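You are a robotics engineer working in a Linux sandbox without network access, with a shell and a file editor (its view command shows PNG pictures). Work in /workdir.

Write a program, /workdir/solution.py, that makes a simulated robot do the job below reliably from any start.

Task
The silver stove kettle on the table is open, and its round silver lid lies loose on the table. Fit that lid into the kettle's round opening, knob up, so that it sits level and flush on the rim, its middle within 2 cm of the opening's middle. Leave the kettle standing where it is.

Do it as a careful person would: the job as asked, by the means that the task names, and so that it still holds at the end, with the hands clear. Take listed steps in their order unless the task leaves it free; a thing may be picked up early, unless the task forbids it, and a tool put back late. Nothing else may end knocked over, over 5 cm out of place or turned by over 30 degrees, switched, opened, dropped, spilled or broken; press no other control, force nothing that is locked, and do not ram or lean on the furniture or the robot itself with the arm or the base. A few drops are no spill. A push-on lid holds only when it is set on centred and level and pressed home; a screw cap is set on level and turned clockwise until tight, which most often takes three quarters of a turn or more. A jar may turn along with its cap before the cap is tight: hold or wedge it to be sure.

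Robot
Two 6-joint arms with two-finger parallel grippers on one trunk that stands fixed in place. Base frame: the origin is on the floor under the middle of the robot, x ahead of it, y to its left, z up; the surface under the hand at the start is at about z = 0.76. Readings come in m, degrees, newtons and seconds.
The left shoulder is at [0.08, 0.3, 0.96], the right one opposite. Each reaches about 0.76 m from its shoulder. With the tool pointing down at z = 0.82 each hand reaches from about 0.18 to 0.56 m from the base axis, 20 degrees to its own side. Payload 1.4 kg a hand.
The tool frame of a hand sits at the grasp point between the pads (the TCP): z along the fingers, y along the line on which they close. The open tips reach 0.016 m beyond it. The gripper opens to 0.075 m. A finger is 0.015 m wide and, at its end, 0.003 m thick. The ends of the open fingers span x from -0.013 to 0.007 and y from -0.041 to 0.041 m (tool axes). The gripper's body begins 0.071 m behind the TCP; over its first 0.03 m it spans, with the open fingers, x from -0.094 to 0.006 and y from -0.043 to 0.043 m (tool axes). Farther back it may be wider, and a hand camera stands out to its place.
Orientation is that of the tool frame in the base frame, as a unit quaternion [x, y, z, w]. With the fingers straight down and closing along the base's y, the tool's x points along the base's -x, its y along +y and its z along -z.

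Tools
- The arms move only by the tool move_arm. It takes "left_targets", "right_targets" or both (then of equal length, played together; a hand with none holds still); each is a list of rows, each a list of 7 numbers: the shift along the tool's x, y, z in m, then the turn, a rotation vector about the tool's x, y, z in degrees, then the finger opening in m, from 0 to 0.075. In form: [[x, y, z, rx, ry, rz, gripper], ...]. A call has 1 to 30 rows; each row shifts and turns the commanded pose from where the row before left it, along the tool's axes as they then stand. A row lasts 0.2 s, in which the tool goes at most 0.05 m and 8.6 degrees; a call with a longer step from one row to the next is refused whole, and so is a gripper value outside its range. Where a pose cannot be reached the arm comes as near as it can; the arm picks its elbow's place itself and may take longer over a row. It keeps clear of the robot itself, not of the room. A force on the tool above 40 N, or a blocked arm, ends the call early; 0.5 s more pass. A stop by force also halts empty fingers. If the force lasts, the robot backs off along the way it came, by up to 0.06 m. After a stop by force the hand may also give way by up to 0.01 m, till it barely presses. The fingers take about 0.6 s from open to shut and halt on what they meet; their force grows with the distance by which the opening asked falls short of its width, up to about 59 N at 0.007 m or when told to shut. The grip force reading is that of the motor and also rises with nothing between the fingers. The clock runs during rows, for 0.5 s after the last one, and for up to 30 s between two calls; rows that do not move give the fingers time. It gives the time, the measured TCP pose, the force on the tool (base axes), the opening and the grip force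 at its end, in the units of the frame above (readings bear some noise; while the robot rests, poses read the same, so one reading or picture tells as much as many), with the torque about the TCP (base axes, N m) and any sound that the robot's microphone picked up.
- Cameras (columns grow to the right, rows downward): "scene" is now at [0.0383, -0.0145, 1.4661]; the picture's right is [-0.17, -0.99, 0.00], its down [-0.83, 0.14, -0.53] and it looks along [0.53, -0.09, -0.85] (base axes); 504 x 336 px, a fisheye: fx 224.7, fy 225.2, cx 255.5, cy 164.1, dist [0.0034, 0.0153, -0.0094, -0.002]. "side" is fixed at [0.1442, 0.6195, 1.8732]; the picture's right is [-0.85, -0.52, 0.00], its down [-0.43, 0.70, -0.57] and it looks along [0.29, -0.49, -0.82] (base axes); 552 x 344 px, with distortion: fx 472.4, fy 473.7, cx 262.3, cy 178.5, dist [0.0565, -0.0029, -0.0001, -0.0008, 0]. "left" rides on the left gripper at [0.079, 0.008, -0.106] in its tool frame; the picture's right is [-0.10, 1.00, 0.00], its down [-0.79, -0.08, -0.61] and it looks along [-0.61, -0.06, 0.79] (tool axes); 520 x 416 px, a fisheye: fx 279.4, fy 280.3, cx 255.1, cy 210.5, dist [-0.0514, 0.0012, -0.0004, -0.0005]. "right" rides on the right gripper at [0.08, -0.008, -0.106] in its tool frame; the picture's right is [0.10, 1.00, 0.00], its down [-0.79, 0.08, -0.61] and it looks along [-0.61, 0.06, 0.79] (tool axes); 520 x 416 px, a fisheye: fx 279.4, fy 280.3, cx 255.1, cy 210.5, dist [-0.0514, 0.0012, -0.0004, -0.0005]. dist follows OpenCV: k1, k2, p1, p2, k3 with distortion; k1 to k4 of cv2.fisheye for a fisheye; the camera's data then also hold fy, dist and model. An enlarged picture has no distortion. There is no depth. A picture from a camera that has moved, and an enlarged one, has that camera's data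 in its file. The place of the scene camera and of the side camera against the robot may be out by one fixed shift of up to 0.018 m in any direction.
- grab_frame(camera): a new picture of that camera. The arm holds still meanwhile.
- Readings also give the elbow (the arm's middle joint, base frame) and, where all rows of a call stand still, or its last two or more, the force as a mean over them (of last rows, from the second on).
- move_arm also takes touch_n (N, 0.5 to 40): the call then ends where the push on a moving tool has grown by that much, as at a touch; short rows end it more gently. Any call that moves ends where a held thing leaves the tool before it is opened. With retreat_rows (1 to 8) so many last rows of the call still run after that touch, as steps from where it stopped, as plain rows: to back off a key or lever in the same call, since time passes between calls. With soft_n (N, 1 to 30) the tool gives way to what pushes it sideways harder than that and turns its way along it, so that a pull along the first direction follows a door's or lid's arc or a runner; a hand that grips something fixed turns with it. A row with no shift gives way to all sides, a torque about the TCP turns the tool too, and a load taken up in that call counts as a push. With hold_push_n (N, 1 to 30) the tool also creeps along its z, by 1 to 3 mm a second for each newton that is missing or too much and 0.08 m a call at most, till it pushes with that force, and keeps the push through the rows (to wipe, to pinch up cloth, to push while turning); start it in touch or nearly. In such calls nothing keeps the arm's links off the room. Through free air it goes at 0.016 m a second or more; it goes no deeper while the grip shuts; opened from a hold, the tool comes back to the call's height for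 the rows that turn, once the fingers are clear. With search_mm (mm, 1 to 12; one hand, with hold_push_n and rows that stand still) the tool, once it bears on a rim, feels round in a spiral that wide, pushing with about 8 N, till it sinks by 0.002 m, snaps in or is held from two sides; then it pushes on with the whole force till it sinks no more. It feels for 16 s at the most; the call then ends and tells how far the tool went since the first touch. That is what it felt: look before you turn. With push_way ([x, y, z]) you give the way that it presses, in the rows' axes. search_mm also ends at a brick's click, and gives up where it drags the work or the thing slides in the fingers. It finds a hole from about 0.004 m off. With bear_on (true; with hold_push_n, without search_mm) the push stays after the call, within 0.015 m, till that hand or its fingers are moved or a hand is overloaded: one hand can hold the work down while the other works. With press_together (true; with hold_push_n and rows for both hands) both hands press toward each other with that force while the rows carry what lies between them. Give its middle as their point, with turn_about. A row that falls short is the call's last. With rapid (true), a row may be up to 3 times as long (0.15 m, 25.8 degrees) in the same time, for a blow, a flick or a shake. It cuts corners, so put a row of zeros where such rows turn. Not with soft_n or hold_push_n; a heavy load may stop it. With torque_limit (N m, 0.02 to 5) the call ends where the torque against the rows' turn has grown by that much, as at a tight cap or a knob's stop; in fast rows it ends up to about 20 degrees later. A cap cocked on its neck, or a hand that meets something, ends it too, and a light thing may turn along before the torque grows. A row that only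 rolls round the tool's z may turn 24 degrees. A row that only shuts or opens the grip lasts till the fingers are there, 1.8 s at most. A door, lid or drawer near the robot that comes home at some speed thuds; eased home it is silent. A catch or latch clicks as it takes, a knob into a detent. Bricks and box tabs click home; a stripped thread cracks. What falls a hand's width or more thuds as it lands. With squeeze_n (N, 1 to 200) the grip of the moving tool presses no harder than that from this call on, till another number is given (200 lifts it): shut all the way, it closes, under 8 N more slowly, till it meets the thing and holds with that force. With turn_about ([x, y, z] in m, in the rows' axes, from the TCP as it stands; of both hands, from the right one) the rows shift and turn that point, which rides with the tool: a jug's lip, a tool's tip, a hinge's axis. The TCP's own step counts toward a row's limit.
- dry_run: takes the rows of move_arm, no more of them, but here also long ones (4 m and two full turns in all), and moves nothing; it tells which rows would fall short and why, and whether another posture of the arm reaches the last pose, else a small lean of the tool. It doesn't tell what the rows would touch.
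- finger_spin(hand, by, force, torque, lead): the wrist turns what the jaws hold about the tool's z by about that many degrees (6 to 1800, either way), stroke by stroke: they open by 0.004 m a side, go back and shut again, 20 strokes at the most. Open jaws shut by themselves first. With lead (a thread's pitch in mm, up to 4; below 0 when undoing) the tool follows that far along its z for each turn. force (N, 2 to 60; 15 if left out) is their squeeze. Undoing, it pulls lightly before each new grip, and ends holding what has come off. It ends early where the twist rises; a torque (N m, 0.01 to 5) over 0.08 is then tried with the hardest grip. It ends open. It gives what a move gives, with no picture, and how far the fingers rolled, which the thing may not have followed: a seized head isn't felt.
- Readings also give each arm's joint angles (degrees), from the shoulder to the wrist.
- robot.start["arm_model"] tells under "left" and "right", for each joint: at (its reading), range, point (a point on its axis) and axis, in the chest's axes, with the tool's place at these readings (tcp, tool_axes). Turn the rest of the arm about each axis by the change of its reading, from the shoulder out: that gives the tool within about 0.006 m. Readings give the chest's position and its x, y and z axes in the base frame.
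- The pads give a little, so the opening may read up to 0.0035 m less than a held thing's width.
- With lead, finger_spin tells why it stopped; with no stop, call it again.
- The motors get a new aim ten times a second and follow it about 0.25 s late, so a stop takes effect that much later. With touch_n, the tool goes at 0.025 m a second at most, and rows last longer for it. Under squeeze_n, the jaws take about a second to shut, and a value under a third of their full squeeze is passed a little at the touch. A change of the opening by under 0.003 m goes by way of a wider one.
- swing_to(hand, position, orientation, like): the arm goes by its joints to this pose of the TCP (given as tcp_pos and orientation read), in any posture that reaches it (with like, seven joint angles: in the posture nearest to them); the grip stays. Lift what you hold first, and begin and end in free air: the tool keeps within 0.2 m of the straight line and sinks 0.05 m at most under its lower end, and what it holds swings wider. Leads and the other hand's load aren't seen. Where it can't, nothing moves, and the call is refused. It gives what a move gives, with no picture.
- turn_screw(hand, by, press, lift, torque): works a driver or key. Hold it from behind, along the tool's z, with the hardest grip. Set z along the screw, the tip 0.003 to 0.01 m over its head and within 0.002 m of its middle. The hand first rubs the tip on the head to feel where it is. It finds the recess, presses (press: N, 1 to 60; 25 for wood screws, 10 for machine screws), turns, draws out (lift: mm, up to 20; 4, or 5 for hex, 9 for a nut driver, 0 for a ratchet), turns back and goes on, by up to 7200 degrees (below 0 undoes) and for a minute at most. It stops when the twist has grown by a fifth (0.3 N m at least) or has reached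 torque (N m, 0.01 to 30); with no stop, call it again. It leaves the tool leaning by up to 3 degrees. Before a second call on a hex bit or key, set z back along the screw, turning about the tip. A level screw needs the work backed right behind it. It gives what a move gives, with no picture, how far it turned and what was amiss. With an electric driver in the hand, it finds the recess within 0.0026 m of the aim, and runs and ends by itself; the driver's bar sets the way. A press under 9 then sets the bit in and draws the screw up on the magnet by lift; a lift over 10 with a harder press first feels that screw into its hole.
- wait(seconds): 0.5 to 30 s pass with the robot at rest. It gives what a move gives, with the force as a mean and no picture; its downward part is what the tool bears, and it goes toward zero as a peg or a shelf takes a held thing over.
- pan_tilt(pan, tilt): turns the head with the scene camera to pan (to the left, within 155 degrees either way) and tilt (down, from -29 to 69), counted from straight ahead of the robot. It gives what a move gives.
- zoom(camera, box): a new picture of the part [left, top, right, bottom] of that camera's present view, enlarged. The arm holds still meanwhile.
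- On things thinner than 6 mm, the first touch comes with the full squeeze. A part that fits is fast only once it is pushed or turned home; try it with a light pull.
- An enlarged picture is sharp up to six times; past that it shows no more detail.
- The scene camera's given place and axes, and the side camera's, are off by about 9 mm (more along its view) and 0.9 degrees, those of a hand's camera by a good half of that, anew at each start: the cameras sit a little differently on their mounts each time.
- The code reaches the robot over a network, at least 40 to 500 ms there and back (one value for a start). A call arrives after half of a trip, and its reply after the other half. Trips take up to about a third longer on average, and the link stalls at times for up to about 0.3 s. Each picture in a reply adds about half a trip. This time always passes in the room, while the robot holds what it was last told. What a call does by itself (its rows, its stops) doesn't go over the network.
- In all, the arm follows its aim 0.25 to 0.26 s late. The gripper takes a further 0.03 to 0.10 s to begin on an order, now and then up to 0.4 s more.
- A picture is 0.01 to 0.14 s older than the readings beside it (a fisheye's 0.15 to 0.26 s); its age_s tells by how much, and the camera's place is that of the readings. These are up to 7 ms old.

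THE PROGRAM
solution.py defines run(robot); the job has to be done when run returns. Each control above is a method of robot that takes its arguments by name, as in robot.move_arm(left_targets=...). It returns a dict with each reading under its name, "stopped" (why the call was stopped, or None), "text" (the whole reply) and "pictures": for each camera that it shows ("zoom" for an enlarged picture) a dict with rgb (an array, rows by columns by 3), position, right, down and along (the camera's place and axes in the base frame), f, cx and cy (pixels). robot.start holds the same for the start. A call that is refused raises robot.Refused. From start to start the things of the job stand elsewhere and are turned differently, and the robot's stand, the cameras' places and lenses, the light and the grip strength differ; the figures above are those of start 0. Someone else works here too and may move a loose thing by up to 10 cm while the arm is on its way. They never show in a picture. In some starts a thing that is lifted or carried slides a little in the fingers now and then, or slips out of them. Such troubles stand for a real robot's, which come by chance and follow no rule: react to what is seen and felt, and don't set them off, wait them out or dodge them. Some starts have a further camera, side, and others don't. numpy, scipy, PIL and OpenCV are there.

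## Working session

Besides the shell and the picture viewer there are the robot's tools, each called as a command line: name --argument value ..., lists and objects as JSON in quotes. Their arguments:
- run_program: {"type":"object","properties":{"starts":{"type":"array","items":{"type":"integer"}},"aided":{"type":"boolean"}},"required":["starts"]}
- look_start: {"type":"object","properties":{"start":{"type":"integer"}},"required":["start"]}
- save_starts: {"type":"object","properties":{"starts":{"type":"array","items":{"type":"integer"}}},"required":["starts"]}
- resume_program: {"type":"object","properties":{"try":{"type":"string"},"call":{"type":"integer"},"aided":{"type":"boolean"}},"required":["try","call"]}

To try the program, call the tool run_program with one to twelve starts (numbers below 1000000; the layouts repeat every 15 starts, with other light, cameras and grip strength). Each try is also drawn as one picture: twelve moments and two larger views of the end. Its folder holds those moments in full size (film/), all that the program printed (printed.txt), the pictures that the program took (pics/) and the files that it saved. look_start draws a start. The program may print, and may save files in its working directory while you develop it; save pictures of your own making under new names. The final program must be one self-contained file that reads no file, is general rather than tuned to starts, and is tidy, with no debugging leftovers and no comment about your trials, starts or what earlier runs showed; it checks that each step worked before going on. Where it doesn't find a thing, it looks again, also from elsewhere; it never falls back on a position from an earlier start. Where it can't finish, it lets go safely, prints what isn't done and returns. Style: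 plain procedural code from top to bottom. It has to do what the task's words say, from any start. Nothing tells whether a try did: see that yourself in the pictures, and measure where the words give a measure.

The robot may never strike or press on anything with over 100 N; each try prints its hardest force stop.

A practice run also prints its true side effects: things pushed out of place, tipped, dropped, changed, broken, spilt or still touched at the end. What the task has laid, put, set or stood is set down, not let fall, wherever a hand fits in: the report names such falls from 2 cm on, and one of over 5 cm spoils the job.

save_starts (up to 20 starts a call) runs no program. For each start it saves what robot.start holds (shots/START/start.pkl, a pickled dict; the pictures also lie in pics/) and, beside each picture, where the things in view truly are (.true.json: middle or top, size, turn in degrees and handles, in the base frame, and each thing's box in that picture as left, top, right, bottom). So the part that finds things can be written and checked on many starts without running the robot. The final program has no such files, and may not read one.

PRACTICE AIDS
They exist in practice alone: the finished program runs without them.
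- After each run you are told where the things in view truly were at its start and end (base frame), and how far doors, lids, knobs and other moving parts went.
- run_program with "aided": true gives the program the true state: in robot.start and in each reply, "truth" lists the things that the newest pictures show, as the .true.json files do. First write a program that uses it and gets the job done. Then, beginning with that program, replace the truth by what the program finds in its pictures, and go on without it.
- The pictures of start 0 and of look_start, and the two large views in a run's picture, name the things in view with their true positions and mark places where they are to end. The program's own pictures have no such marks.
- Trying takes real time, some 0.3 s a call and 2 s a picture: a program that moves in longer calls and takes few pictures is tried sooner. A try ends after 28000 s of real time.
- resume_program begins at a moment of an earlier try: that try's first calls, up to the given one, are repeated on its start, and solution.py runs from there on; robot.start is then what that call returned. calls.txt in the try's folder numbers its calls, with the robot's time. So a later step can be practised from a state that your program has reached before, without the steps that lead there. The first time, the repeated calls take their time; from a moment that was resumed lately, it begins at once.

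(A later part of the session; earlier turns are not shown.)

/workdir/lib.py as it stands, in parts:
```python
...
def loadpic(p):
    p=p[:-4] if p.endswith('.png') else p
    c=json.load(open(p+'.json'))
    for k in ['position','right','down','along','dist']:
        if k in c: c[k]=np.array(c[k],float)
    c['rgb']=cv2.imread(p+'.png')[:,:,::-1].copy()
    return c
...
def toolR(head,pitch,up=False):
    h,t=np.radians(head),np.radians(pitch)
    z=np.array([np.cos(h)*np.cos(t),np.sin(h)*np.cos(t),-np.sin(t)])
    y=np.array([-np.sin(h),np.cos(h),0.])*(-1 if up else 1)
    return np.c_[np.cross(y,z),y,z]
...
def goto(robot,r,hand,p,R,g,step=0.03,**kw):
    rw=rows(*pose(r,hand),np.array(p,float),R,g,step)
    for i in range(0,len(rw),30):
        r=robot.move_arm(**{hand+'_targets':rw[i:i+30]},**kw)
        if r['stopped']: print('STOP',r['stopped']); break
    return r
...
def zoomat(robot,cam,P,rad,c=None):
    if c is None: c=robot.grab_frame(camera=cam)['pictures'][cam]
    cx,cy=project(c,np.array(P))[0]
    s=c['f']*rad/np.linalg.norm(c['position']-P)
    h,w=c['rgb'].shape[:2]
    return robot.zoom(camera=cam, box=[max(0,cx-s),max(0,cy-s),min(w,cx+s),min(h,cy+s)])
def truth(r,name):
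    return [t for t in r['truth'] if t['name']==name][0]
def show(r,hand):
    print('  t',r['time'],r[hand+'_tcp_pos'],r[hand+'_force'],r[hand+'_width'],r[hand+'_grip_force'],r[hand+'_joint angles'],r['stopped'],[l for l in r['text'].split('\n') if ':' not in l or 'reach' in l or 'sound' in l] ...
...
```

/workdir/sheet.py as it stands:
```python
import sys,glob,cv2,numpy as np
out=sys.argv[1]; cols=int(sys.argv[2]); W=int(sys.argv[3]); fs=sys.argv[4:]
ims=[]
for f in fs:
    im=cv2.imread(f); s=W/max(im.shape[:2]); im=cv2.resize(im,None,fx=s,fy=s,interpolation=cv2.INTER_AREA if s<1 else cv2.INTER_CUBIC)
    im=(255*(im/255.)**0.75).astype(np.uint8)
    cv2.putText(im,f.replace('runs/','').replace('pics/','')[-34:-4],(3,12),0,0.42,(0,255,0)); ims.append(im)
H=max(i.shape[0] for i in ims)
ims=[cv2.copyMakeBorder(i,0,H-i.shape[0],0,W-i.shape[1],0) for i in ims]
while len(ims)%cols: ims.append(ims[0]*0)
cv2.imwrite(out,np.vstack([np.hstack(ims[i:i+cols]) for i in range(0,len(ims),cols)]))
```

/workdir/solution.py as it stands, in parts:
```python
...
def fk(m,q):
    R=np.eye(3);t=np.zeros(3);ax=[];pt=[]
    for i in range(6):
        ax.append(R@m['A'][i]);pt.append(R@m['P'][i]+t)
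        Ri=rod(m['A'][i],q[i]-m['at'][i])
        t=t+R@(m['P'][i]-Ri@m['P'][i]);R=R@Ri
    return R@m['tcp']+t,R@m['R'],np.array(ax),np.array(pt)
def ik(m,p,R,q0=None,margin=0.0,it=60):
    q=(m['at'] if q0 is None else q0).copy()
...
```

View /workdir/v/a.png

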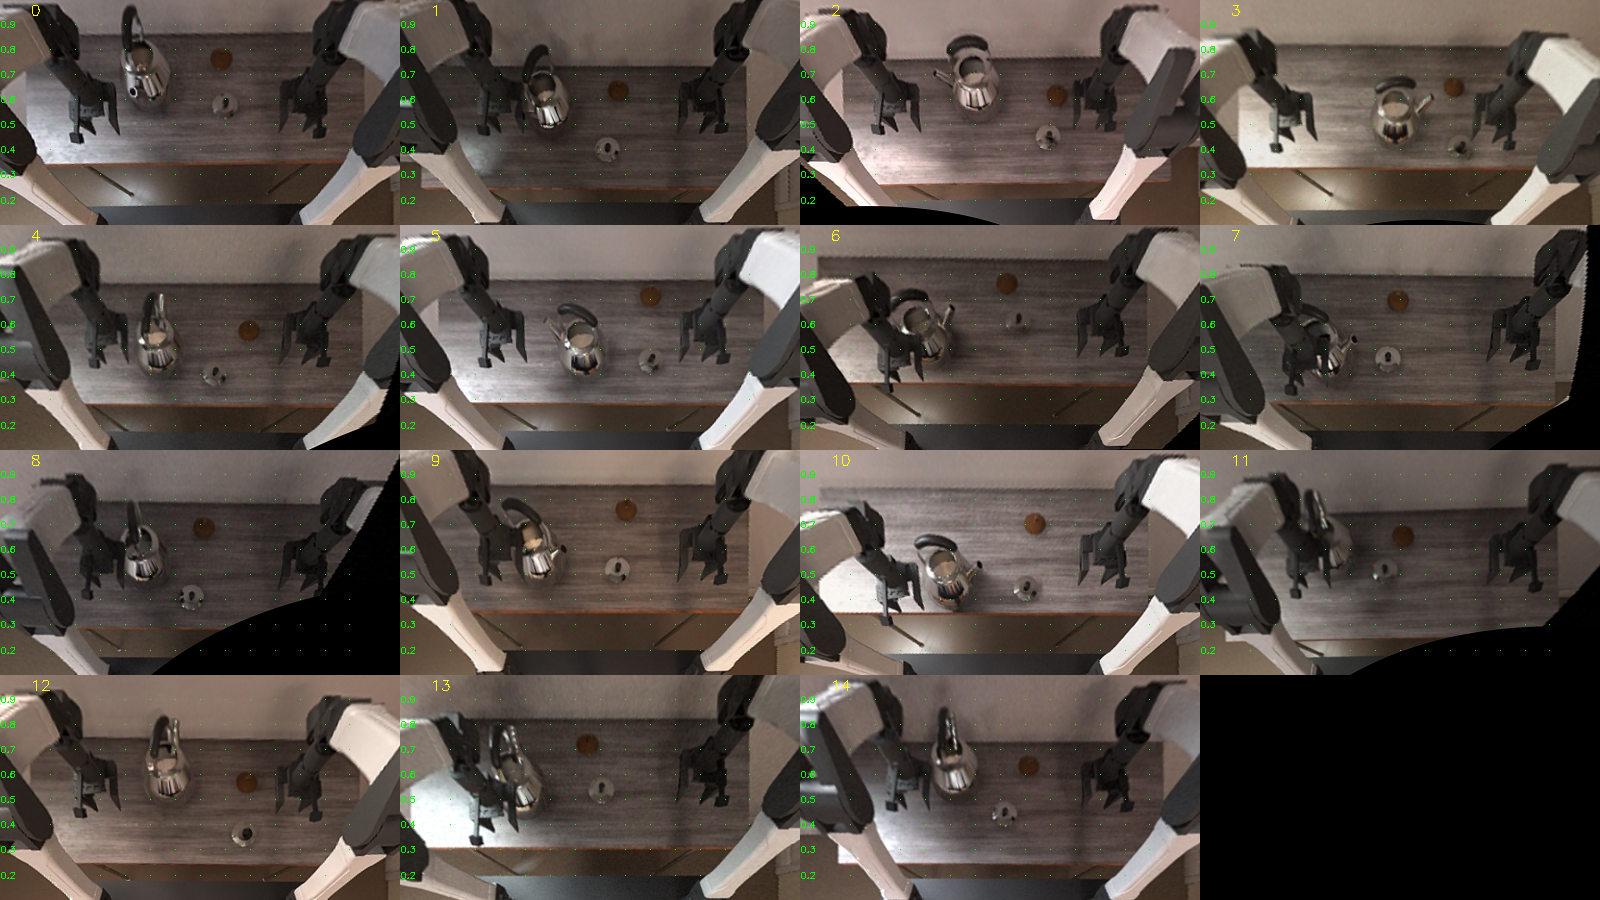

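```bash
cd /workdir; cat lib.py > solution.py; cat >> solution.py <<'E'
def lid(r):
    t=truth(r,'stove kettle lid'); print('     lid',t['centre'],t['handles'][0],'tilt',t['tilt'],t['foot_top_z'],'kettle',truth(r,'stove kettle')['centre'])
    return np.array(t['handles'][0])
def run(robot):
    r=robot.start
    K=truth(r,'stove kettle'); k=np.array(K['handles'][0]); k[2]=0.90
    L=lid(r)
    r = robot.pan_tilt(pan=0, tilt=50)
    r=goto(robot,r,'left',[0.36,0.3,1.0],toolR(0,50),0.075); show(r,'left')
    r=goto(robot,r,'right',[0.36,-0.25,0.92],toolR(0,70),0.05); show(r,'right')
    R=toolR(15,42)
    G=L-0.005*R[:,2]
    r=goto(robot,r,'right',G-0.08*R[:,2],R,0.05); show(r,'right')
    zoomat(robot,'right',L,0.08)
    r=goto(robot,r,'right',G-0.02*R[:,2],R,0.05); show(r,'right')
    r=goto(robot,r,'right',G,R,0.05,step=0.01); show(r,'right')
    zoomat(robot,'right',L,0.065)
    r=robot.move_arm(right_targets=[[0,0,0,0,0,0,0]]*3,squeeze_n=10); show(r,'right'); lid(r)
    r=goto(robot,r,'right',G+[0,0,0.15],R,0.0); show(r,'right'); lid(r)
    zoomat(robot,'right',r['right_tcp_pos'],0.065)
    r=goto(robot,r,'right',[0.42,-0.03,0.96],toolR(8,40),0.0); show(r,'right'); L=lid(r)
    R=toolR(-75,35)
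    r=goto(robot,r,'left',L-[0,0,0.025]-0.24*toolR(-75,0)[:,2]-R@[0.08,0,-0.106],R,0.075); show(r,'left')
    zoomat(robot,'left',L,0.075)
    r=goto(robot,r,'right',[0.42,-0.03,0.96],toolR(8,10),0.0); show(r,'right'); L=lid(r)
    zoomat(robot,'left',L,0.075)
    zoomat(robot,'right',L,0.065)
    zoomat(robot,'scene',L,0.1)
E
```

```text
(no output)
```

run_program --starts '[2]' --aided true

```text
start 2: the program ran to its end; ended at 30 s after 25 calls; force stops 0; side effects: none; picture: runs/006_start2/film.png
truly, at the start (base frame, m): stove kettle lid middle [0.423, -0.201, 0.778], turned 3.0 degrees; stove kettle middle [0.588, 0.092, 0.872], turned -82.0 degrees; teapot lid middle [0.589, -0.24, 0.78], turned 90.0 degrees
truly, at the end (base frame, m): stove kettle lid middle [0.461, -0.193, 0.778], turned 3.0 degrees; stove kettle middle [0.588, 0.092, 0.872], turned -82.0 degrees; teapot lid middle [0.589, -0.24, 0.78], turned 90.0 degrees
     lid [0.423, -0.201, 0.778] [0.423, -0.201, 0.793] tilt 0 [0.76, 0.797] kettle [0.588, 0.092, 0.872]
  t 3.5 [0.3598, 0.2982, 0.9988] [2.1, 0.0, 0.1] 0.075 0.1 [0.2, -20.4, 0.0, 123.1, 37.6, 89.7, 0.2] None []
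  t 4.9 [0.3618, -0.2509, 0.9192] [4.8, 0.4, 0.9] 0.05 0.1 [9.4, 0.8, 0.0, 117.5, 42.5, 92.5, 8.7] None []
  t 6.7 [0.364, -0.2182, 0.8525] [-0.6, 0.0, 2.3] 0.05 0.0 [16.0, -7.8, 0.0, 156.5, -17.6, 92.1, 1.3] None []
  t 9.0 [0.4002, -0.2053, 0.8087] [-4.1, -2.2, 1.0] 0.05 0.0 [15.9, 11.8, 0.0, 150.8, -30.4, 90.6, 0.0] None []
  t 10.5 [0.4275, -0.1971, 0.8056] [-7.1, -2.4, 6.0] 0.05 0.0 [15.4, 17.5, 0.0, 146.4, -34.0, 89.4, -0.1] None []
  t 15.9 [0.431, -0.1955, 0.8075] [-0.8, 0.1, 3.7] 0.0 8.4 [15.4, 17.7, 0.0, 145.9, -34.4, 89.3, 0.1] None []
     lid [0.461, -0.193, 0.778] [0.461, -0.193, 0.793] tilt 0 [0.76, 0.797] kettle [0.588, 0.092, 0.872]
  t 17.8 [0.4151, -0.2035, 0.927] [-1.3, 0.2, -3.1] 0.0 8.0 [15.3, -5.0, 0.0, 130.5, 10.1, 90.1, 0.1] None []
     lid [0.461, -0.193, 0.778] [0.461, -0.193, 0.793] tilt 0 [0.76, 0.797] kettle [0.588, 0.092, 0.872]
  t 20.7 [0.4208, -0.0317, 0.9687] [-4.1, -5.8, -2.7] 0.0 8.0 [44.3, 10.2, 0.0, 107.3, 17.7, 117.4, 25.0] None []
     lid [0.461, -0.193, 0.778] [0.461, -0.193, 0.793] tilt 0 [0.76, 0.797] kettle [0.588, 0.092, 0.872]
  t 24.7 [0.4347, -0.0581, 0.7934] [-2.0, 1.0, 2.1] 0.075 0.1 [37.4, 41.1, 0.0, 110.0, -21.2, 65.1, -19.9] None ['left hand out of reach, approached as far as the arm can: row 15 (row 15: the arm would meet the other arm; short by 0.004 m and 1.0 degrees)']
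  t 27.5 [0.4219, -0.0283, 0.964] [1.1, 0.4, 3.3] 0.0 7.6 [50.4, 9.6, 0.0, 135.7, -42.0, 131.7, 9.2] None []
     lid [0.461, -0.193, 0.778] [0.461, -0.193, 0.793] tilt 0 [0.76, 0.797] kettle [0.588, 0.092, 0.872]
```

```bash
cd /workdir; ls runs/006_start2/pics/*.png | xargs -n1 basename | tr '\n' ' '; cat runs/006_start2/calls.txt | tr '\n' ';'; python3 sheet.py v/a.png 3 560 $(ls runs/006_start2/pics/*_right.png | sed -n 2,3p) $(ls runs/006_start2/pics/*zoom.png | sed -n '1,2p;4p') $(ls runs/006_start2/film/*.png | sed -n 6p)
```

```text
000_left.png 000_right.png 000_scene.png 000_side.png 006_right.png 007_zoom.png 010_right.png 011_zoom.png 015_right.png 016_zoom.png 020_left.png 021_zoom.png 023_left.png 024_zoom.png 025_right.png 026_zoom.png 027_scene.png 028_zoom.png 1 1.4 s pan_tilt;2 3.5 s move_arm;3 4.9 s move_arm;4 6.7 s move_arm;5 7.0 s grab_frame;6 7.4 s zoom;7 9.0 s move_arm;8 10.5 s move_arm;9 10.8 s grab_frame;10 11.3 s zoom;11 15.9 s move_arm;12 17.8 s move_arm;13 18.1 s grab_frame;14 18.5 s zoom;15 20.7 s move_arm;16 24.7 s move_arm;17 25.1 s grab_frame;18 25.5 s zoom;19 27.5 s move_arm;20 27.8 s grab_frame;21 28.3 s zoom;22 28.7 s grab_frame;23 29.2 s zoom;24 29.6 s grab_frame;25 30.1 s zoom;
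```

View /workdir/v/a.png

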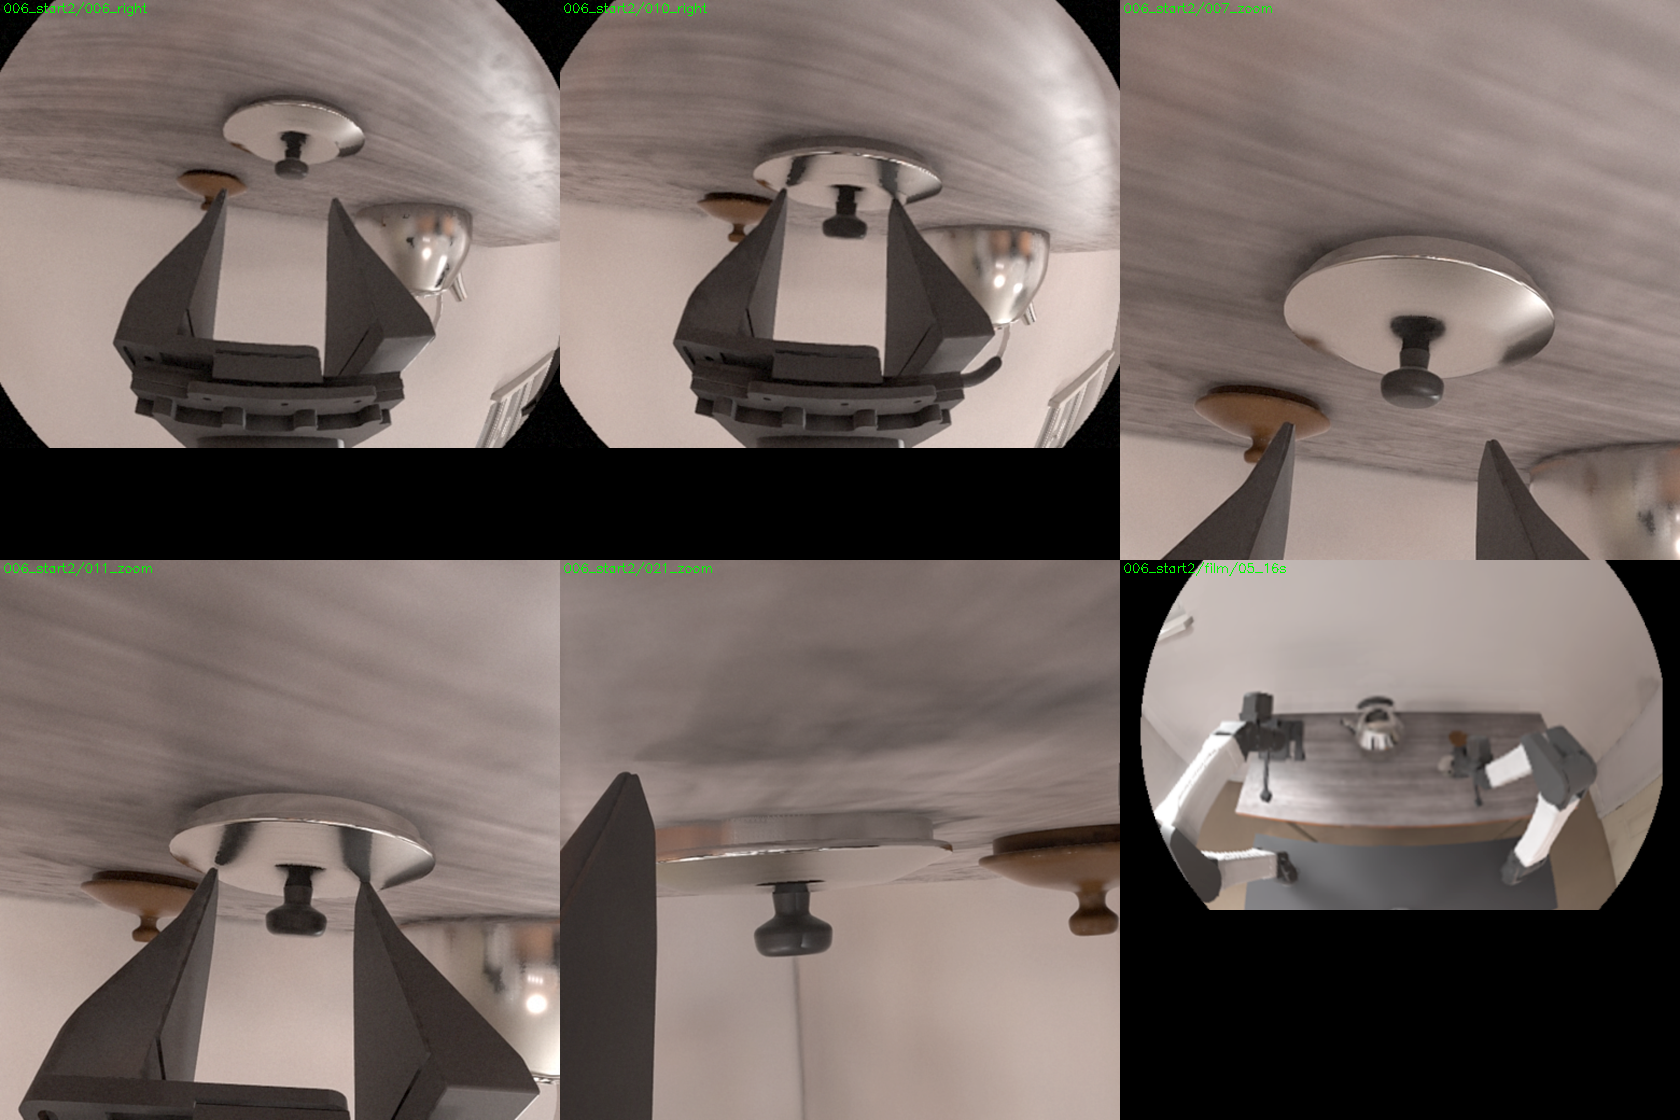

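```bash
cd /workdir; python3 -c "
from lib import *
for f,l,r,top,bot in [('007',(1284-1120,310),(1555-1120,322),0,0),('011',(169,845-560),(436,862-560),0,0)]:
    c=loadpic(f'runs/006_start2/pics/{f}_zoom'); s=c['rgb'].shape[1]/560
    d=[]
    for u,v in (l,r):
        w=c['along']+(u*s-c['cx'])/c['f']*c['right']+(v*s-c['cy'])/c['f']*c['down']; d.append(w/np.linalg.norm(w))
    half=np.arccos(d[0]@d[1])/2; m=d[0]+d[1]; m/=np.linalg.norm(m); D=0.049/np.sin(half)
    print(f,c['position'],'range',D,'lid edge centre by reading',c['position']+D*m)
"; cat runs/006_start2/printed.txt | head -3
```

```text
007 [ 0.2376 -0.2577  0.8624] range 0.21217431159213498 lid edge centre by reading [ 0.42340843 -0.19194096  0.78385756]
011 [ 0.3031 -0.2416  0.8129] range 0.15751864094749812 lid edge centre by reading [ 0.44676585 -0.1853186   0.78120377]
     lid [0.423, -0.201, 0.778] [0.423, -0.201, 0.793] tilt 0 [0.76, 0.797] kettle [0.588, 0.092, 0.872]
  t 3.5 [0.3598, 0.2982, 0.9988] [2.1, 0.0, 0.1] 0.075 0.1 [0.2, -20.4, 0.0, 123.1, 37.6, 89.7, 0.2] None []
  t 4.9 [0.3618, -0.2509, 0.9192] [4.8, 0.4, 0.9] 0.05 0.1 [9.4, 0.8, 0.0, 117.5, 42.5, 92.5, 8.7] None []
```

```bash
cd /workdir; cat lib.py > solution.py; cat >> solution.py <<'E'
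def lid(r):
    t=truth(r,'stove kettle lid'); print('     lid',t['centre'],t['handles'][0],'tilt',t['tilt'],t['foot_top_z'],'kettle',truth(r,'stove kettle')['centre'])
    return np.array(t['handles'][0])
def run(robot):
    r=robot.start
    K=truth(r,'stove kettle'); k=np.array(K['handles'][0]); k[2]=0.90
    L=lid(r)
    r = robot.pan_tilt(pan=0, tilt=50)
    r=goto(robot,r,'left',[0.36,0.3,1.0],toolR(0,50),0.075); show(r,'left')
    r=goto(robot,r,'right',[0.36,-0.25,0.92],toolR(0,70),0.05); show(r,'right')
    R=toolR(15,35)
    G=L-0.005*R[:,2]+[0,0.006,0.016]
    r=goto(robot,r,'right',G+[-0.01,0,0.05],R,0.05); show(r,'right')
    zoomat(robot,'right',L+[0,0,0.015],0.08)
    r=goto(robot,r,'right',G+[0,0,0.01],R,0.05,step=0.01); show(r,'right')
    r=goto(robot,r,'right',G,R,0.05,step=0.005); show(r,'right')
    zoomat(robot,'right',L+[0,0,0.01],0.065)
    r=robot.move_arm(right_targets=[[0,0,0,0,0,0,0]]*1,squeeze_n=10); show(r,'right'); lid(r)
    r=goto(robot,r,'right',G+[0,0,0.15],R,0.0); show(r,'right'); lid(r)
    zoomat(robot,'right',r['right_tcp_pos'],0.065)
    r=goto(robot,r,'right',[0.46,0.05,0.97],toolR(8,6),0.0); show(r,'right'); L=lid(r)
    R=toolR(-45,50)
    r=goto(robot,r,'left',k-0.3*toolR(-55,30)[:,2]-R@[0.08,0,-0.106],R,0.075); show(r,'left')
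    zoomat(robot,'left',(L+k)/2,0.13)
    zoomat(robot,'right',L,0.08)
    zoomat(robot,'scene',(L+k)/2,0.15)
E
```

```text
(no output)
```

run_program --starts '[2]' --aided true

```text
start 2: the program crashed; ended at 26 s after 20 calls; force stops 0; side effects: none; picture: runs/007_start2/film.png
truly, at the start (base frame, m): stove kettle lid middle [0.423, -0.201, 0.778], turned 3.0 degrees; stove kettle middle [0.588, 0.092, 0.872], turned -82.0 degrees; teapot lid middle [0.589, -0.24, 0.78], turned 90.0 degrees
truly, at the end (base frame, m): stove kettle lid middle [0.351, -0.236, 0.778], turned 5.0 degrees; stove kettle middle [0.588, 0.092, 0.872], turned -82.0 degrees; teapot lid middle [0.589, -0.24, 0.78], turned 90.0 degrees
     lid [0.423, -0.201, 0.778] [0.423, -0.201, 0.793] tilt 0 [0.76, 0.797] kettle [0.588, 0.092, 0.872]
  t 3.5 [0.3598, 0.2982, 0.9988] [3.0, 0.1, 1.0] 0.075 0.1 [0.2, -20.4, 0.0, 123.1, 37.6, 89.8, 0.2] None []
  t 4.9 [0.3618, -0.2506, 0.9193] [5.3, -0.1, 1.5] 0.05 0.1 [9.7, 0.9, 0.0, 117.4, 42.6, 93.1, 8.9] None []
  t 6.9 [0.411, -0.1966, 0.8669] [-1.3, -0.6, 3.1] 0.05 0.1 [17.5, 0.3, 0.0, 151.1, -27.5, 92.8, 2.0] None []
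  t 9.7 [0.413, -0.1939, 0.8185] [-3.0, 0.1, 1.8] 0.05 0.2 [17.0, 13.2, 0.0, 152.3, -39.5, 90.9, 0.9] None []
  t 11.0 [0.4188, -0.1955, 0.8109] [-2.8, -0.8, 2.8] 0.05 0.0 [16.6, 16.6, 0.0, 152.3, -44.1, 91.1, 0.8] None []
  t 16.1 [0.4201, -0.1964, 0.8114] [-1.4, -0.1, 1.3] 0.0 29.7 [16.5, 16.6, 0.0, 152.1, -43.8, 91.1, 0.6] None []
     lid [0.351, -0.236, 0.778] [0.351, -0.236, 0.793] tilt 0 [0.76, 0.797] kettle [0.588, 0.092, 0.872]
  t 18.1 [0.4215, -0.1964, 0.9558] [-0.9, -0.1, -3.1] 0.0 29.4 [16.4, -11.0, 0.0, 135.3, 1.2, 91.0, 0.5] None []
     lid [0.351, -0.236, 0.778] [0.351, -0.236, 0.793] tilt 0 [0.76, 0.797] kettle [0.588, 0.092, 0.872]
  t 21.7 [0.46, 0.0469, 0.9799] [-3.2, -4.4, 1.9] 0.0 29.3 [53.5, 24.3, 0.0, 116.3, -42.8, 135.5, 5.9] None []
     lid [0.351, -0.236, 0.778] [0.351, -0.236, 0.793] tilt 0 [0.76, 0.797] kettle [0.588, 0.092, 0.872]
  t 23.9 [0.5322, 0.2053, 1.0247] [-9.9, 0.1, -4.1] 0.075 0.0 [6.1, 24.5, 0.0, 69.9, 51.4, 67.0, -31.3] None []
Traceback (most recent call last):
  File "solution.py", line 117, in run
    zoomat(robot,'right',L,0.08)
    ~~~~~~^^^^^^^^^^^^^^^^^^^^^^
  File "solution.py", line 79, in zoomat
    return robot.zoom(camera=cam, box=[max(0,cx-s),max(0,cy-s),min(w,cx+s),min(h,cy+s)])
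           ~~~~~~~~~~^^^^^^^^^^^^^^^^^^^^^^^^^^^^^^^^^^^^^^^^^^^^^^^^^^^^^^^^^^^^^^^^^^^
Refused: -17.100457588169235 is not a number from 0 to 520
```

```bash
cd /workdir; d=$(ls -d runs/*|tail -1); echo $d; python3 sheet.py v/a.png 3 520 $d/pics/*zoom.png; tail -8 $d/calls.txt
```

```text
runs/007_start2
12 18.1 s move_arm
13 18.4 s grab_frame
14 18.9 s zoom
15 21.7 s move_arm
16 23.9 s move_arm
17 24.2 s grab_frame
18 24.7 s zoom
19 25.1 s grab_frame
```

View /workdir/v/a.png

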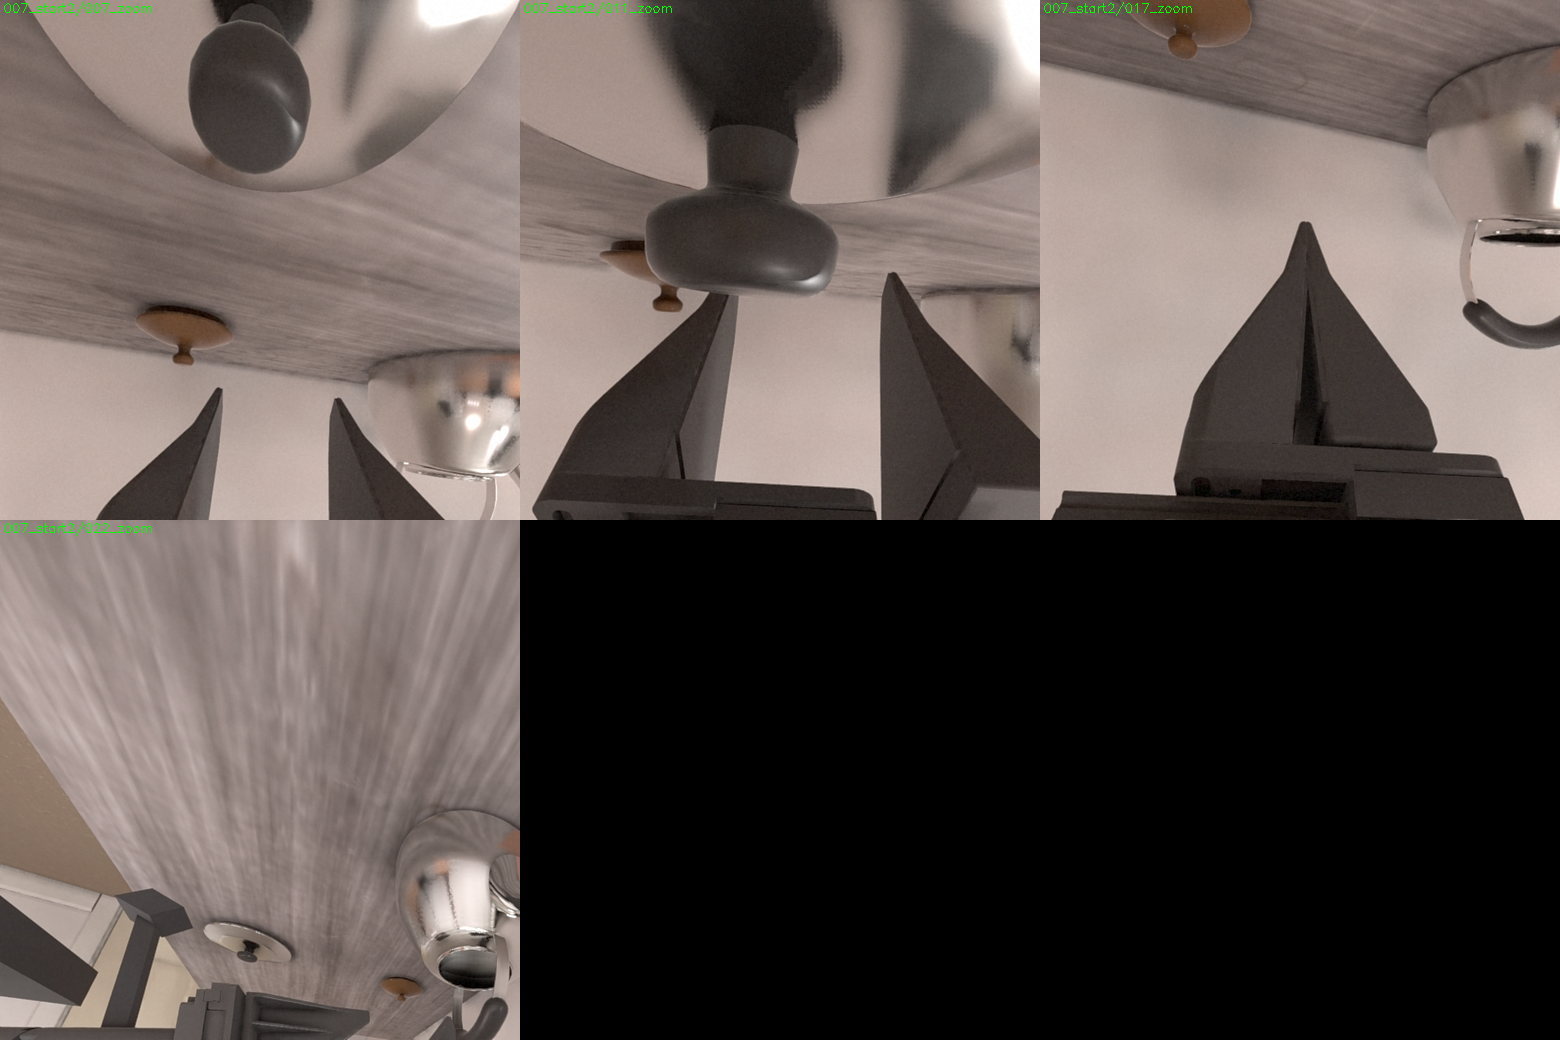

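```bash
cd /workdir; cat lib.py > solution.py; cat >> solution.py <<'E'
def lid(r):
    t=truth(r,'stove kettle lid'); print('     lid',t['centre'],t['handles'][0],'tilt',t['tilt'],t['foot_top_z'],'kettle',truth(r,'stove kettle')['centre'])
    return np.array(t['handles'][0])
def run(robot):
    r=robot.start
    K=truth(r,'stove kettle'); k=np.array(K['handles'][0]); k[2]=0.90
    L=lid(r)
    r = robot.pan_tilt(pan=0, tilt=50)
    r=goto(robot,r,'left',[0.36,0.3,1.0],toolR(0,50),0.075); show(r,'left')
    r=goto(robot,r,'right',[0.36,-0.25,0.92],toolR(0,70),0.05); show(r,'right')
    R=toolR(15,35)
    for i in range(2):
        G=lid(r)-0.005*R[:,2]+[0,0.006,0.016]
        r=goto(robot,r,'right',G+[-0.01,0,0.05],R,0.05); show(r,'right')
    L=lid(r)
    zoomat(robot,'right',L+[0,0,0.015],0.08)
    r=goto(robot,r,'right',G+[0,0,0.01],R,0.05,step=0.01); show(r,'right')
    r=goto(robot,r,'right',G,R,0.05,step=0.005); show(r,'right')
    zoomat(robot,'right',L+[0,0,0.01],0.065)
    r=robot.move_arm(right_targets=[[0,0,0,0,0,0,0]]*1,squeeze_n=10); show(r,'right'); lid(r)
    r=goto(robot,r,'right',G+[0,0,0.15],R,0.0); show(r,'right'); lid(r)
    zoomat(robot,'right',r['right_tcp_pos'],0.065)
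    r=goto(robot,r,'right',[0.46,0.05,0.97],toolR(8,6),0.0); show(r,'right'); L=lid(r)
    R=toolR(-45,50)
    r=goto(robot,r,'left',k-0.32*toolR(-65,30)[:,2]-R@[0.08,0,-0.106],R,0.075); show(r,'left')
    zoomat(robot,'left',(L+k)/2,0.13)
    zoomat(robot,'right',L,0.08)
    zoomat(robot,'scene',(L+k)/2,0.15)
E
```

```text
(no output)
```

run_program --starts '[2]' --aided true

```text
start 2: the program crashed; ended at 28 s after 21 calls; force stops 0; side effects: none; picture: runs/008_start2/film.png
truly, at the start (base frame, m): stove kettle lid middle [0.423, -0.201, 0.778], turned 3.0 degrees; stove kettle middle [0.588, 0.092, 0.872], turned -82.0 degrees; teapot lid middle [0.589, -0.24, 0.78], turned 90.0 degrees
truly, at the end (base frame, m): stove kettle lid middle [0.394, -0.284, 0.778], turned 15.0 degrees; stove kettle middle [0.588, 0.092, 0.872], turned -82.0 degrees; teapot lid middle [0.589, -0.24, 0.78], turned 90.0 degrees
 123.1, 37.6, 89.7, 0.2] None []
  t 4.9 [0.3618, -0.2509, 0.9192] [4.8, 0.4, 0.9] 0.05 0.1 [9.4, 0.8, 0.0, 117.5, 42.5, 92.5, 8.7] None []
     lid [0.423, -0.201, 0.778] [0.423, -0.201, 0.793] tilt 0 [0.76, 0.797] kettle [0.588, 0.092, 0.872]
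  t 6.9 [0.4112, -0.1971, 0.8666] [-0.6, -0.2, 3.7] 0.05 0.0 [17.8, 0.4, 0.0, 151.0, -27.3, 93.6, 1.6] None []
     lid [0.403, -0.267, 0.778] [0.403, -0.267, 0.793] tilt 0 [0.76, 0.797] kettle [0.588, 0.092, 0.872]
  t 8.4 [0.3892, -0.2594, 0.8594] [4.1, 1.1, -2.5] 0.05 0.1 [3.0, -5.4, 0.0, 157.2, -25.7, 80.0, -7.2] None []
     lid [0.397, -0.289, 0.778] [0.397, -0.289, 0.793] tilt 0 [0.76, 0.797] kettle [0.588, 0.092, 0.872]
  t 11.1 [0.3984, -0.2637, 0.8233] [-2.1, 0.6, 5.0] 0.05 0.0 [1.9, 7.5, 0.0, 158.7, -40.4, 79.3, -7.7] None []
  t 12.6 [0.4022, -0.262, 0.8154] [-0.2, -0.9, 3.0] 0.05 0.0 [2.2, 11.3, 0.0, 158.9, -45.3, 79.4, -7.6] None []
  t 17.7 [0.4015, -0.2621, 0.8141] [0.3, -0.5, 2.2] 0.0003 0.0 [2.2, 11.8, 0.0, 159.2, -46.4, 79.5, -7.6] None []
     lid [0.394, -0.284, 0.778] [0.394, -0.284, 0.793] tilt 0 [0.76, 0.797] kettle [0.588, 0.092, 0.872]
  t 19.5 [0.3952, -0.2627, 0.9539] [-2.6, -0.4, -2.8] 0.0003 0.0 [2.1, -19.3, 0.0, 140.6, 6.1, 79.3, -7.6] None []
     lid [0.394, -0.284, 0.778] [0.394, -0.284, 0.793] tilt 0 [0.76, 0.797] kettle [0.588, 0.092, 0.872]
  t 23.6 [0.4632, 0.0504, 0.9755] [-1.5, -3.5, 3.7] 0.0003 0.0 [53.3, 25.4, 0.0, 115.2, -42.3, 134.9, 6.0] None []
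     lid [0.394, -0.284, 0.778] [0.394, -0.284, 0.793] tilt 0 [0.76, 0.797] kettle [0.588, 0.092, 0.872]
  t 26.0 [0.5603, 0.2368, 1.0326] [-11.2, -0.2, -5.5] 0.075 0.1 [1.8, 33.4, 0.0, 54.1, 60.4, 64.9, -35.4] None []
Traceback (most recent call last):
  File "solution.py", line 119, in run
    zoomat(robot,'right',L,0.08)
    ~~~~~~^^^^^^^^^^^^^^^^^^^^^^
  File "solution.py", line 79, in zoomat
    return robot.zoom(camera=cam, box=[max(0,cx-s),max(0,cy-s),min(w,cx+s),min(h,cy+s)])
           ~~~~~~~~~~^^^^^^^^^^^^^^^^^^^^^^^^^^^^^^^^^^^^^^^^^^^^^^^^^^^^^^^^^^^^^^^^^^^
Refused: -41.28381667887507 is not a number from 0 to 520
```

```bash
cd /workdir; d=$(ls -d runs/*|tail -1); echo $d; python3 sheet.py v/a.png 3 520 $d/pics/*zoom.png; tail -8 $d/calls.txt
```

```text
runs/008_start2
13 19.5 s move_arm
14 19.8 s grab_frame
15 20.3 s zoom
16 23.6 s move_arm
17 26.0 s move_arm
18 26.3 s grab_frame
19 26.8 s zoom
20 27.2 s grab_frame
```

View /workdir/v/a.png

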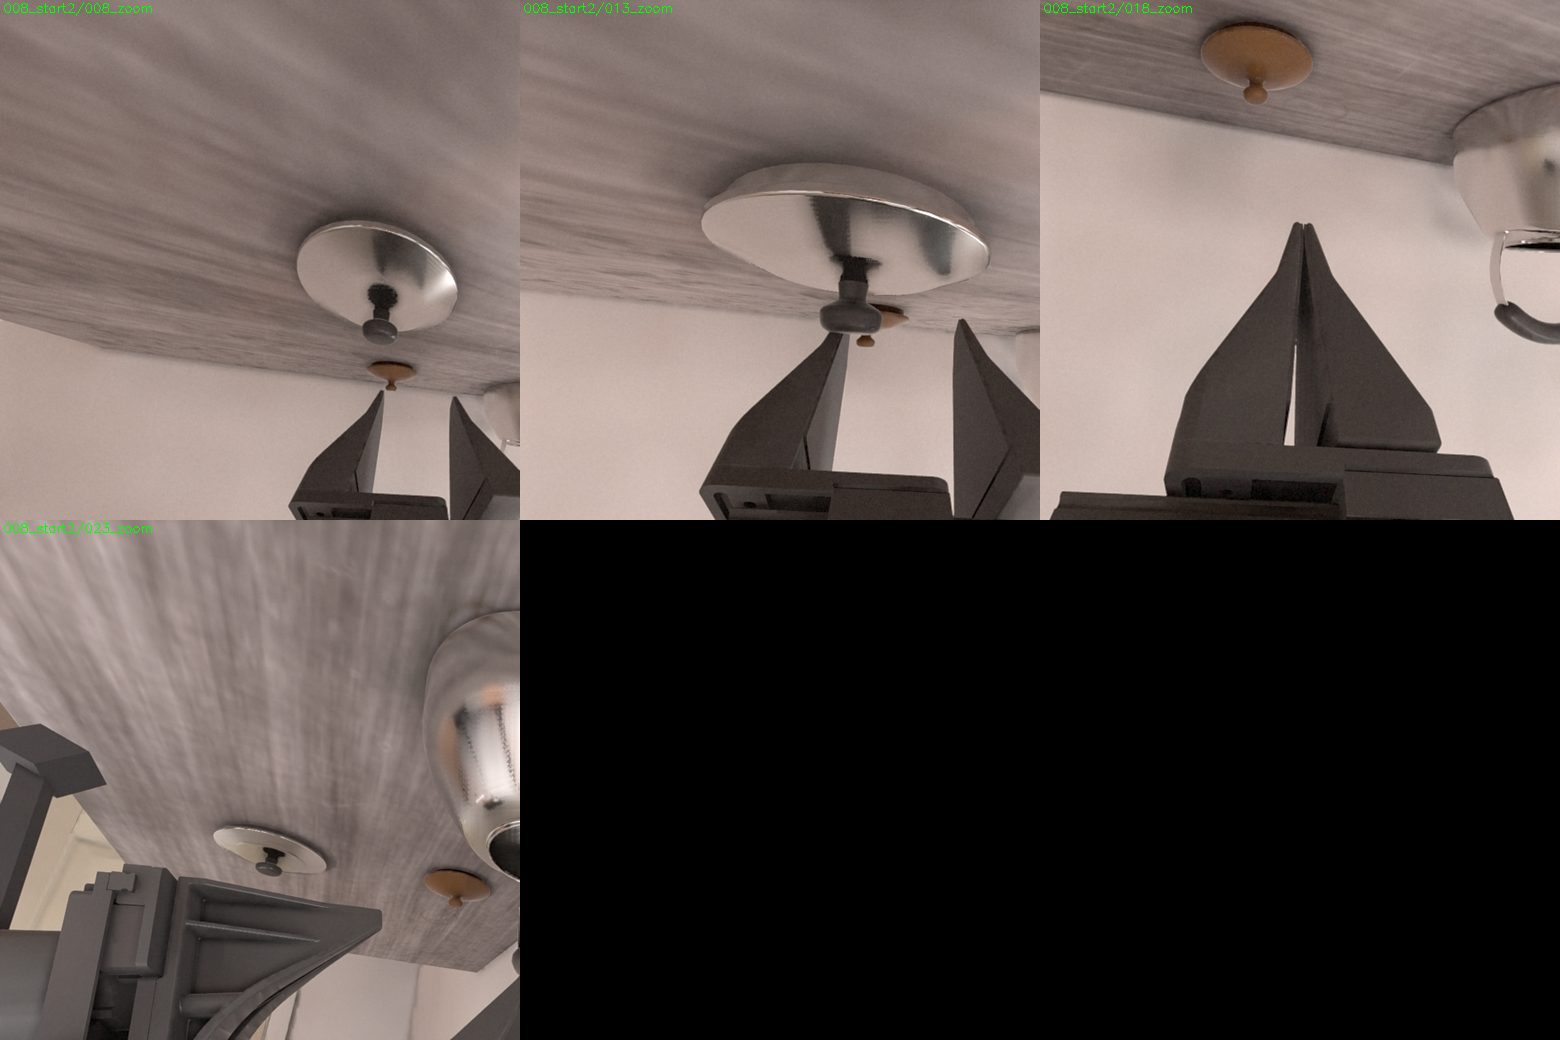

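```bash
cd /workdir; python3 - <<'E'
s=open('solution.py').read()
s=s.replace("""    for i in range(2):
        G=lid(r)-0.005*R[:,2]+[0,0.006,0.016]
        r=goto(robot,r,'right',G+[-0.01,0,0.05],R,0.05); show(r,'right')
""","""    for i in range(6):
        L=lid(r)
        G=L-0.005*R[:,2]+[0,0.006,0.015]
        r=goto(robot,r,'right',G+[-0.0,0,0.04],R,0.05); show(r,'right')
        if np.linalg.norm(lid(r)-L)<0.002 and i: break
""").replace("    L=lid(r)\n    zoomat(robot,'right',L+[0,0,0.015],0.08)\n","")
open('solution.py','w').write(s)
E
```

```text
(no output)
```

run_program --starts '[2]' --aided true

```text
start 2: the program ran to its end; ended at 26 s after 21 calls; force stops 0; side effects: stove kettle lid is still touched; picture: runs/009_start2/film.png
truly, at the start (base frame, m): stove kettle lid middle [0.423, -0.201, 0.778], turned 3.0 degrees; stove kettle middle [0.588, 0.092, 0.872], turned -82.0 degrees; teapot lid middle [0.589, -0.24, 0.78], turned 90.0 degrees
truly, at the end (base frame, m): stove kettle lid middle [0.485, 0.045, 0.942], turned -3.0 degrees; stove kettle middle [0.588, 0.092, 0.872], turned -82.0 degrees; teapot lid middle [0.589, -0.24, 0.78], turned 90.0 degrees
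     lid [0.423, -0.201, 0.778] [0.423, -0.201, 0.793] tilt 0 [0.76, 0.797] kettle [0.588, 0.092, 0.872]
  t 3.4 [0.3594, 0.2992, 0.9983] [3.2, 0.1, 2.0] 0.075 0.1 [0.2, -20.2, 0.0, 123.0, 37.9, 90.1, 0.1] None []
  t 4.9 [0.3619, -0.2504, 0.9195] [4.3, 0.1, 0.8] 0.05 0.1 [9.6, 1.0, 0.0, 117.3, 42.7, 92.8, 8.9] None []
     lid [0.423, -0.201, 0.778] [0.423, -0.201, 0.793] tilt 0 [0.76, 0.797] kettle [0.588, 0.092, 0.872]
  t 6.9 [0.4222, -0.1976, 0.8554] [-0.5, 0.0, 3.2] 0.05 0.1 [16.8, 5.3, 0.0, 149.9, -31.2, 92.5, 1.2] None []
     lid [0.423, -0.201, 0.778] [0.423, -0.201, 0.793] tilt 0 [0.76, 0.797] kettle [0.588, 0.092, 0.872]
     lid [0.423, -0.201, 0.778] [0.423, -0.201, 0.793] tilt 0 [0.76, 0.797] kettle [0.588, 0.092, 0.872]
  t 8.0 [0.4194, -0.1954, 0.8523] [-0.3, 0.6, 1.6] 0.05 0.1 [16.5, 5.5, 0.0, 150.1, -31.2, 90.9, 0.9] None []
     lid [0.423, -0.201, 0.778] [0.423, -0.201, 0.793] tilt 0 [0.76, 0.797] kettle [0.588, 0.092, 0.872]
  t 9.6 [0.4171, -0.196, 0.819] [-0.3, 0.4, 2.4] 0.05 0.1 [16.6, 13.6, 0.0, 151.6, -39.5, 91.0, 0.6] None []
  t 10.8 [0.4187, -0.1951, 0.8117] [0.9, -0.6, 3.2] 0.05 0.1 [16.8, 16.1, 0.0, 152.0, -42.9, 91.4, 0.8] None []
  t 14.8 [0.4187, -0.195, 0.8107] [1.1, -1.6, 1.5] 0.0224 12.7 [16.8, 16.6, 0.0, 152.3, -44.2, 91.4, 0.9] None []
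     lid [0.423, -0.201, 0.778] [0.423, -0.201, 0.793] tilt 0 [0.76, 0.797] kettle [0.588, 0.092, 0.872]
  t 16.8 [0.4142, -0.1974, 0.9503] [-1.3, -0.9, -3.4] 0.0224 13.4 [16.7, -11.7, 0.0, 136.2, 2.3, 91.3, 0.8] None []
     lid [0.416, -0.203, 0.918] [0.416, -0.203, 0.932] tilt 2 [0.897, 0.938] kettle [0.588, 0.092, 0.872]
  t 20.4 [0.4631, 0.0504, 0.9755] [-4.4, -6.7, -0.2] 0.0224 12.3 [53.4, 25.5, 0.0, 115.1, -42.2, 135.0, 5.9] None []
     lid [0.485, 0.044, 0.941] [0.477, 0.044, 0.954] tilt 30 [0.899, 0.984] kettle [0.588, 0.092, 0.872]
  t 22.8 [0.56, 0.236, 1.034] [-11.4, -0.9, -6.3] 0.075 0.0 [1.8, 32.9, 0.0, 54.8, 59.8, 64.6, -35.5] None []
```

```bash
cd /workdir; d=$(ls -d runs/*|tail -1); echo $d; python3 sheet.py v/a.png 3 480 $d/pics/*zoom.png; tail -8 $d/calls.txt
```

```text
runs/009_start2
14 20.4 s move_arm
15 22.8 s move_arm
16 23.1 s grab_frame
17 23.6 s zoom
18 24.0 s grab_frame
19 24.5 s zoom
20 25.0 s grab_frame
21 25.4 s zoom
```

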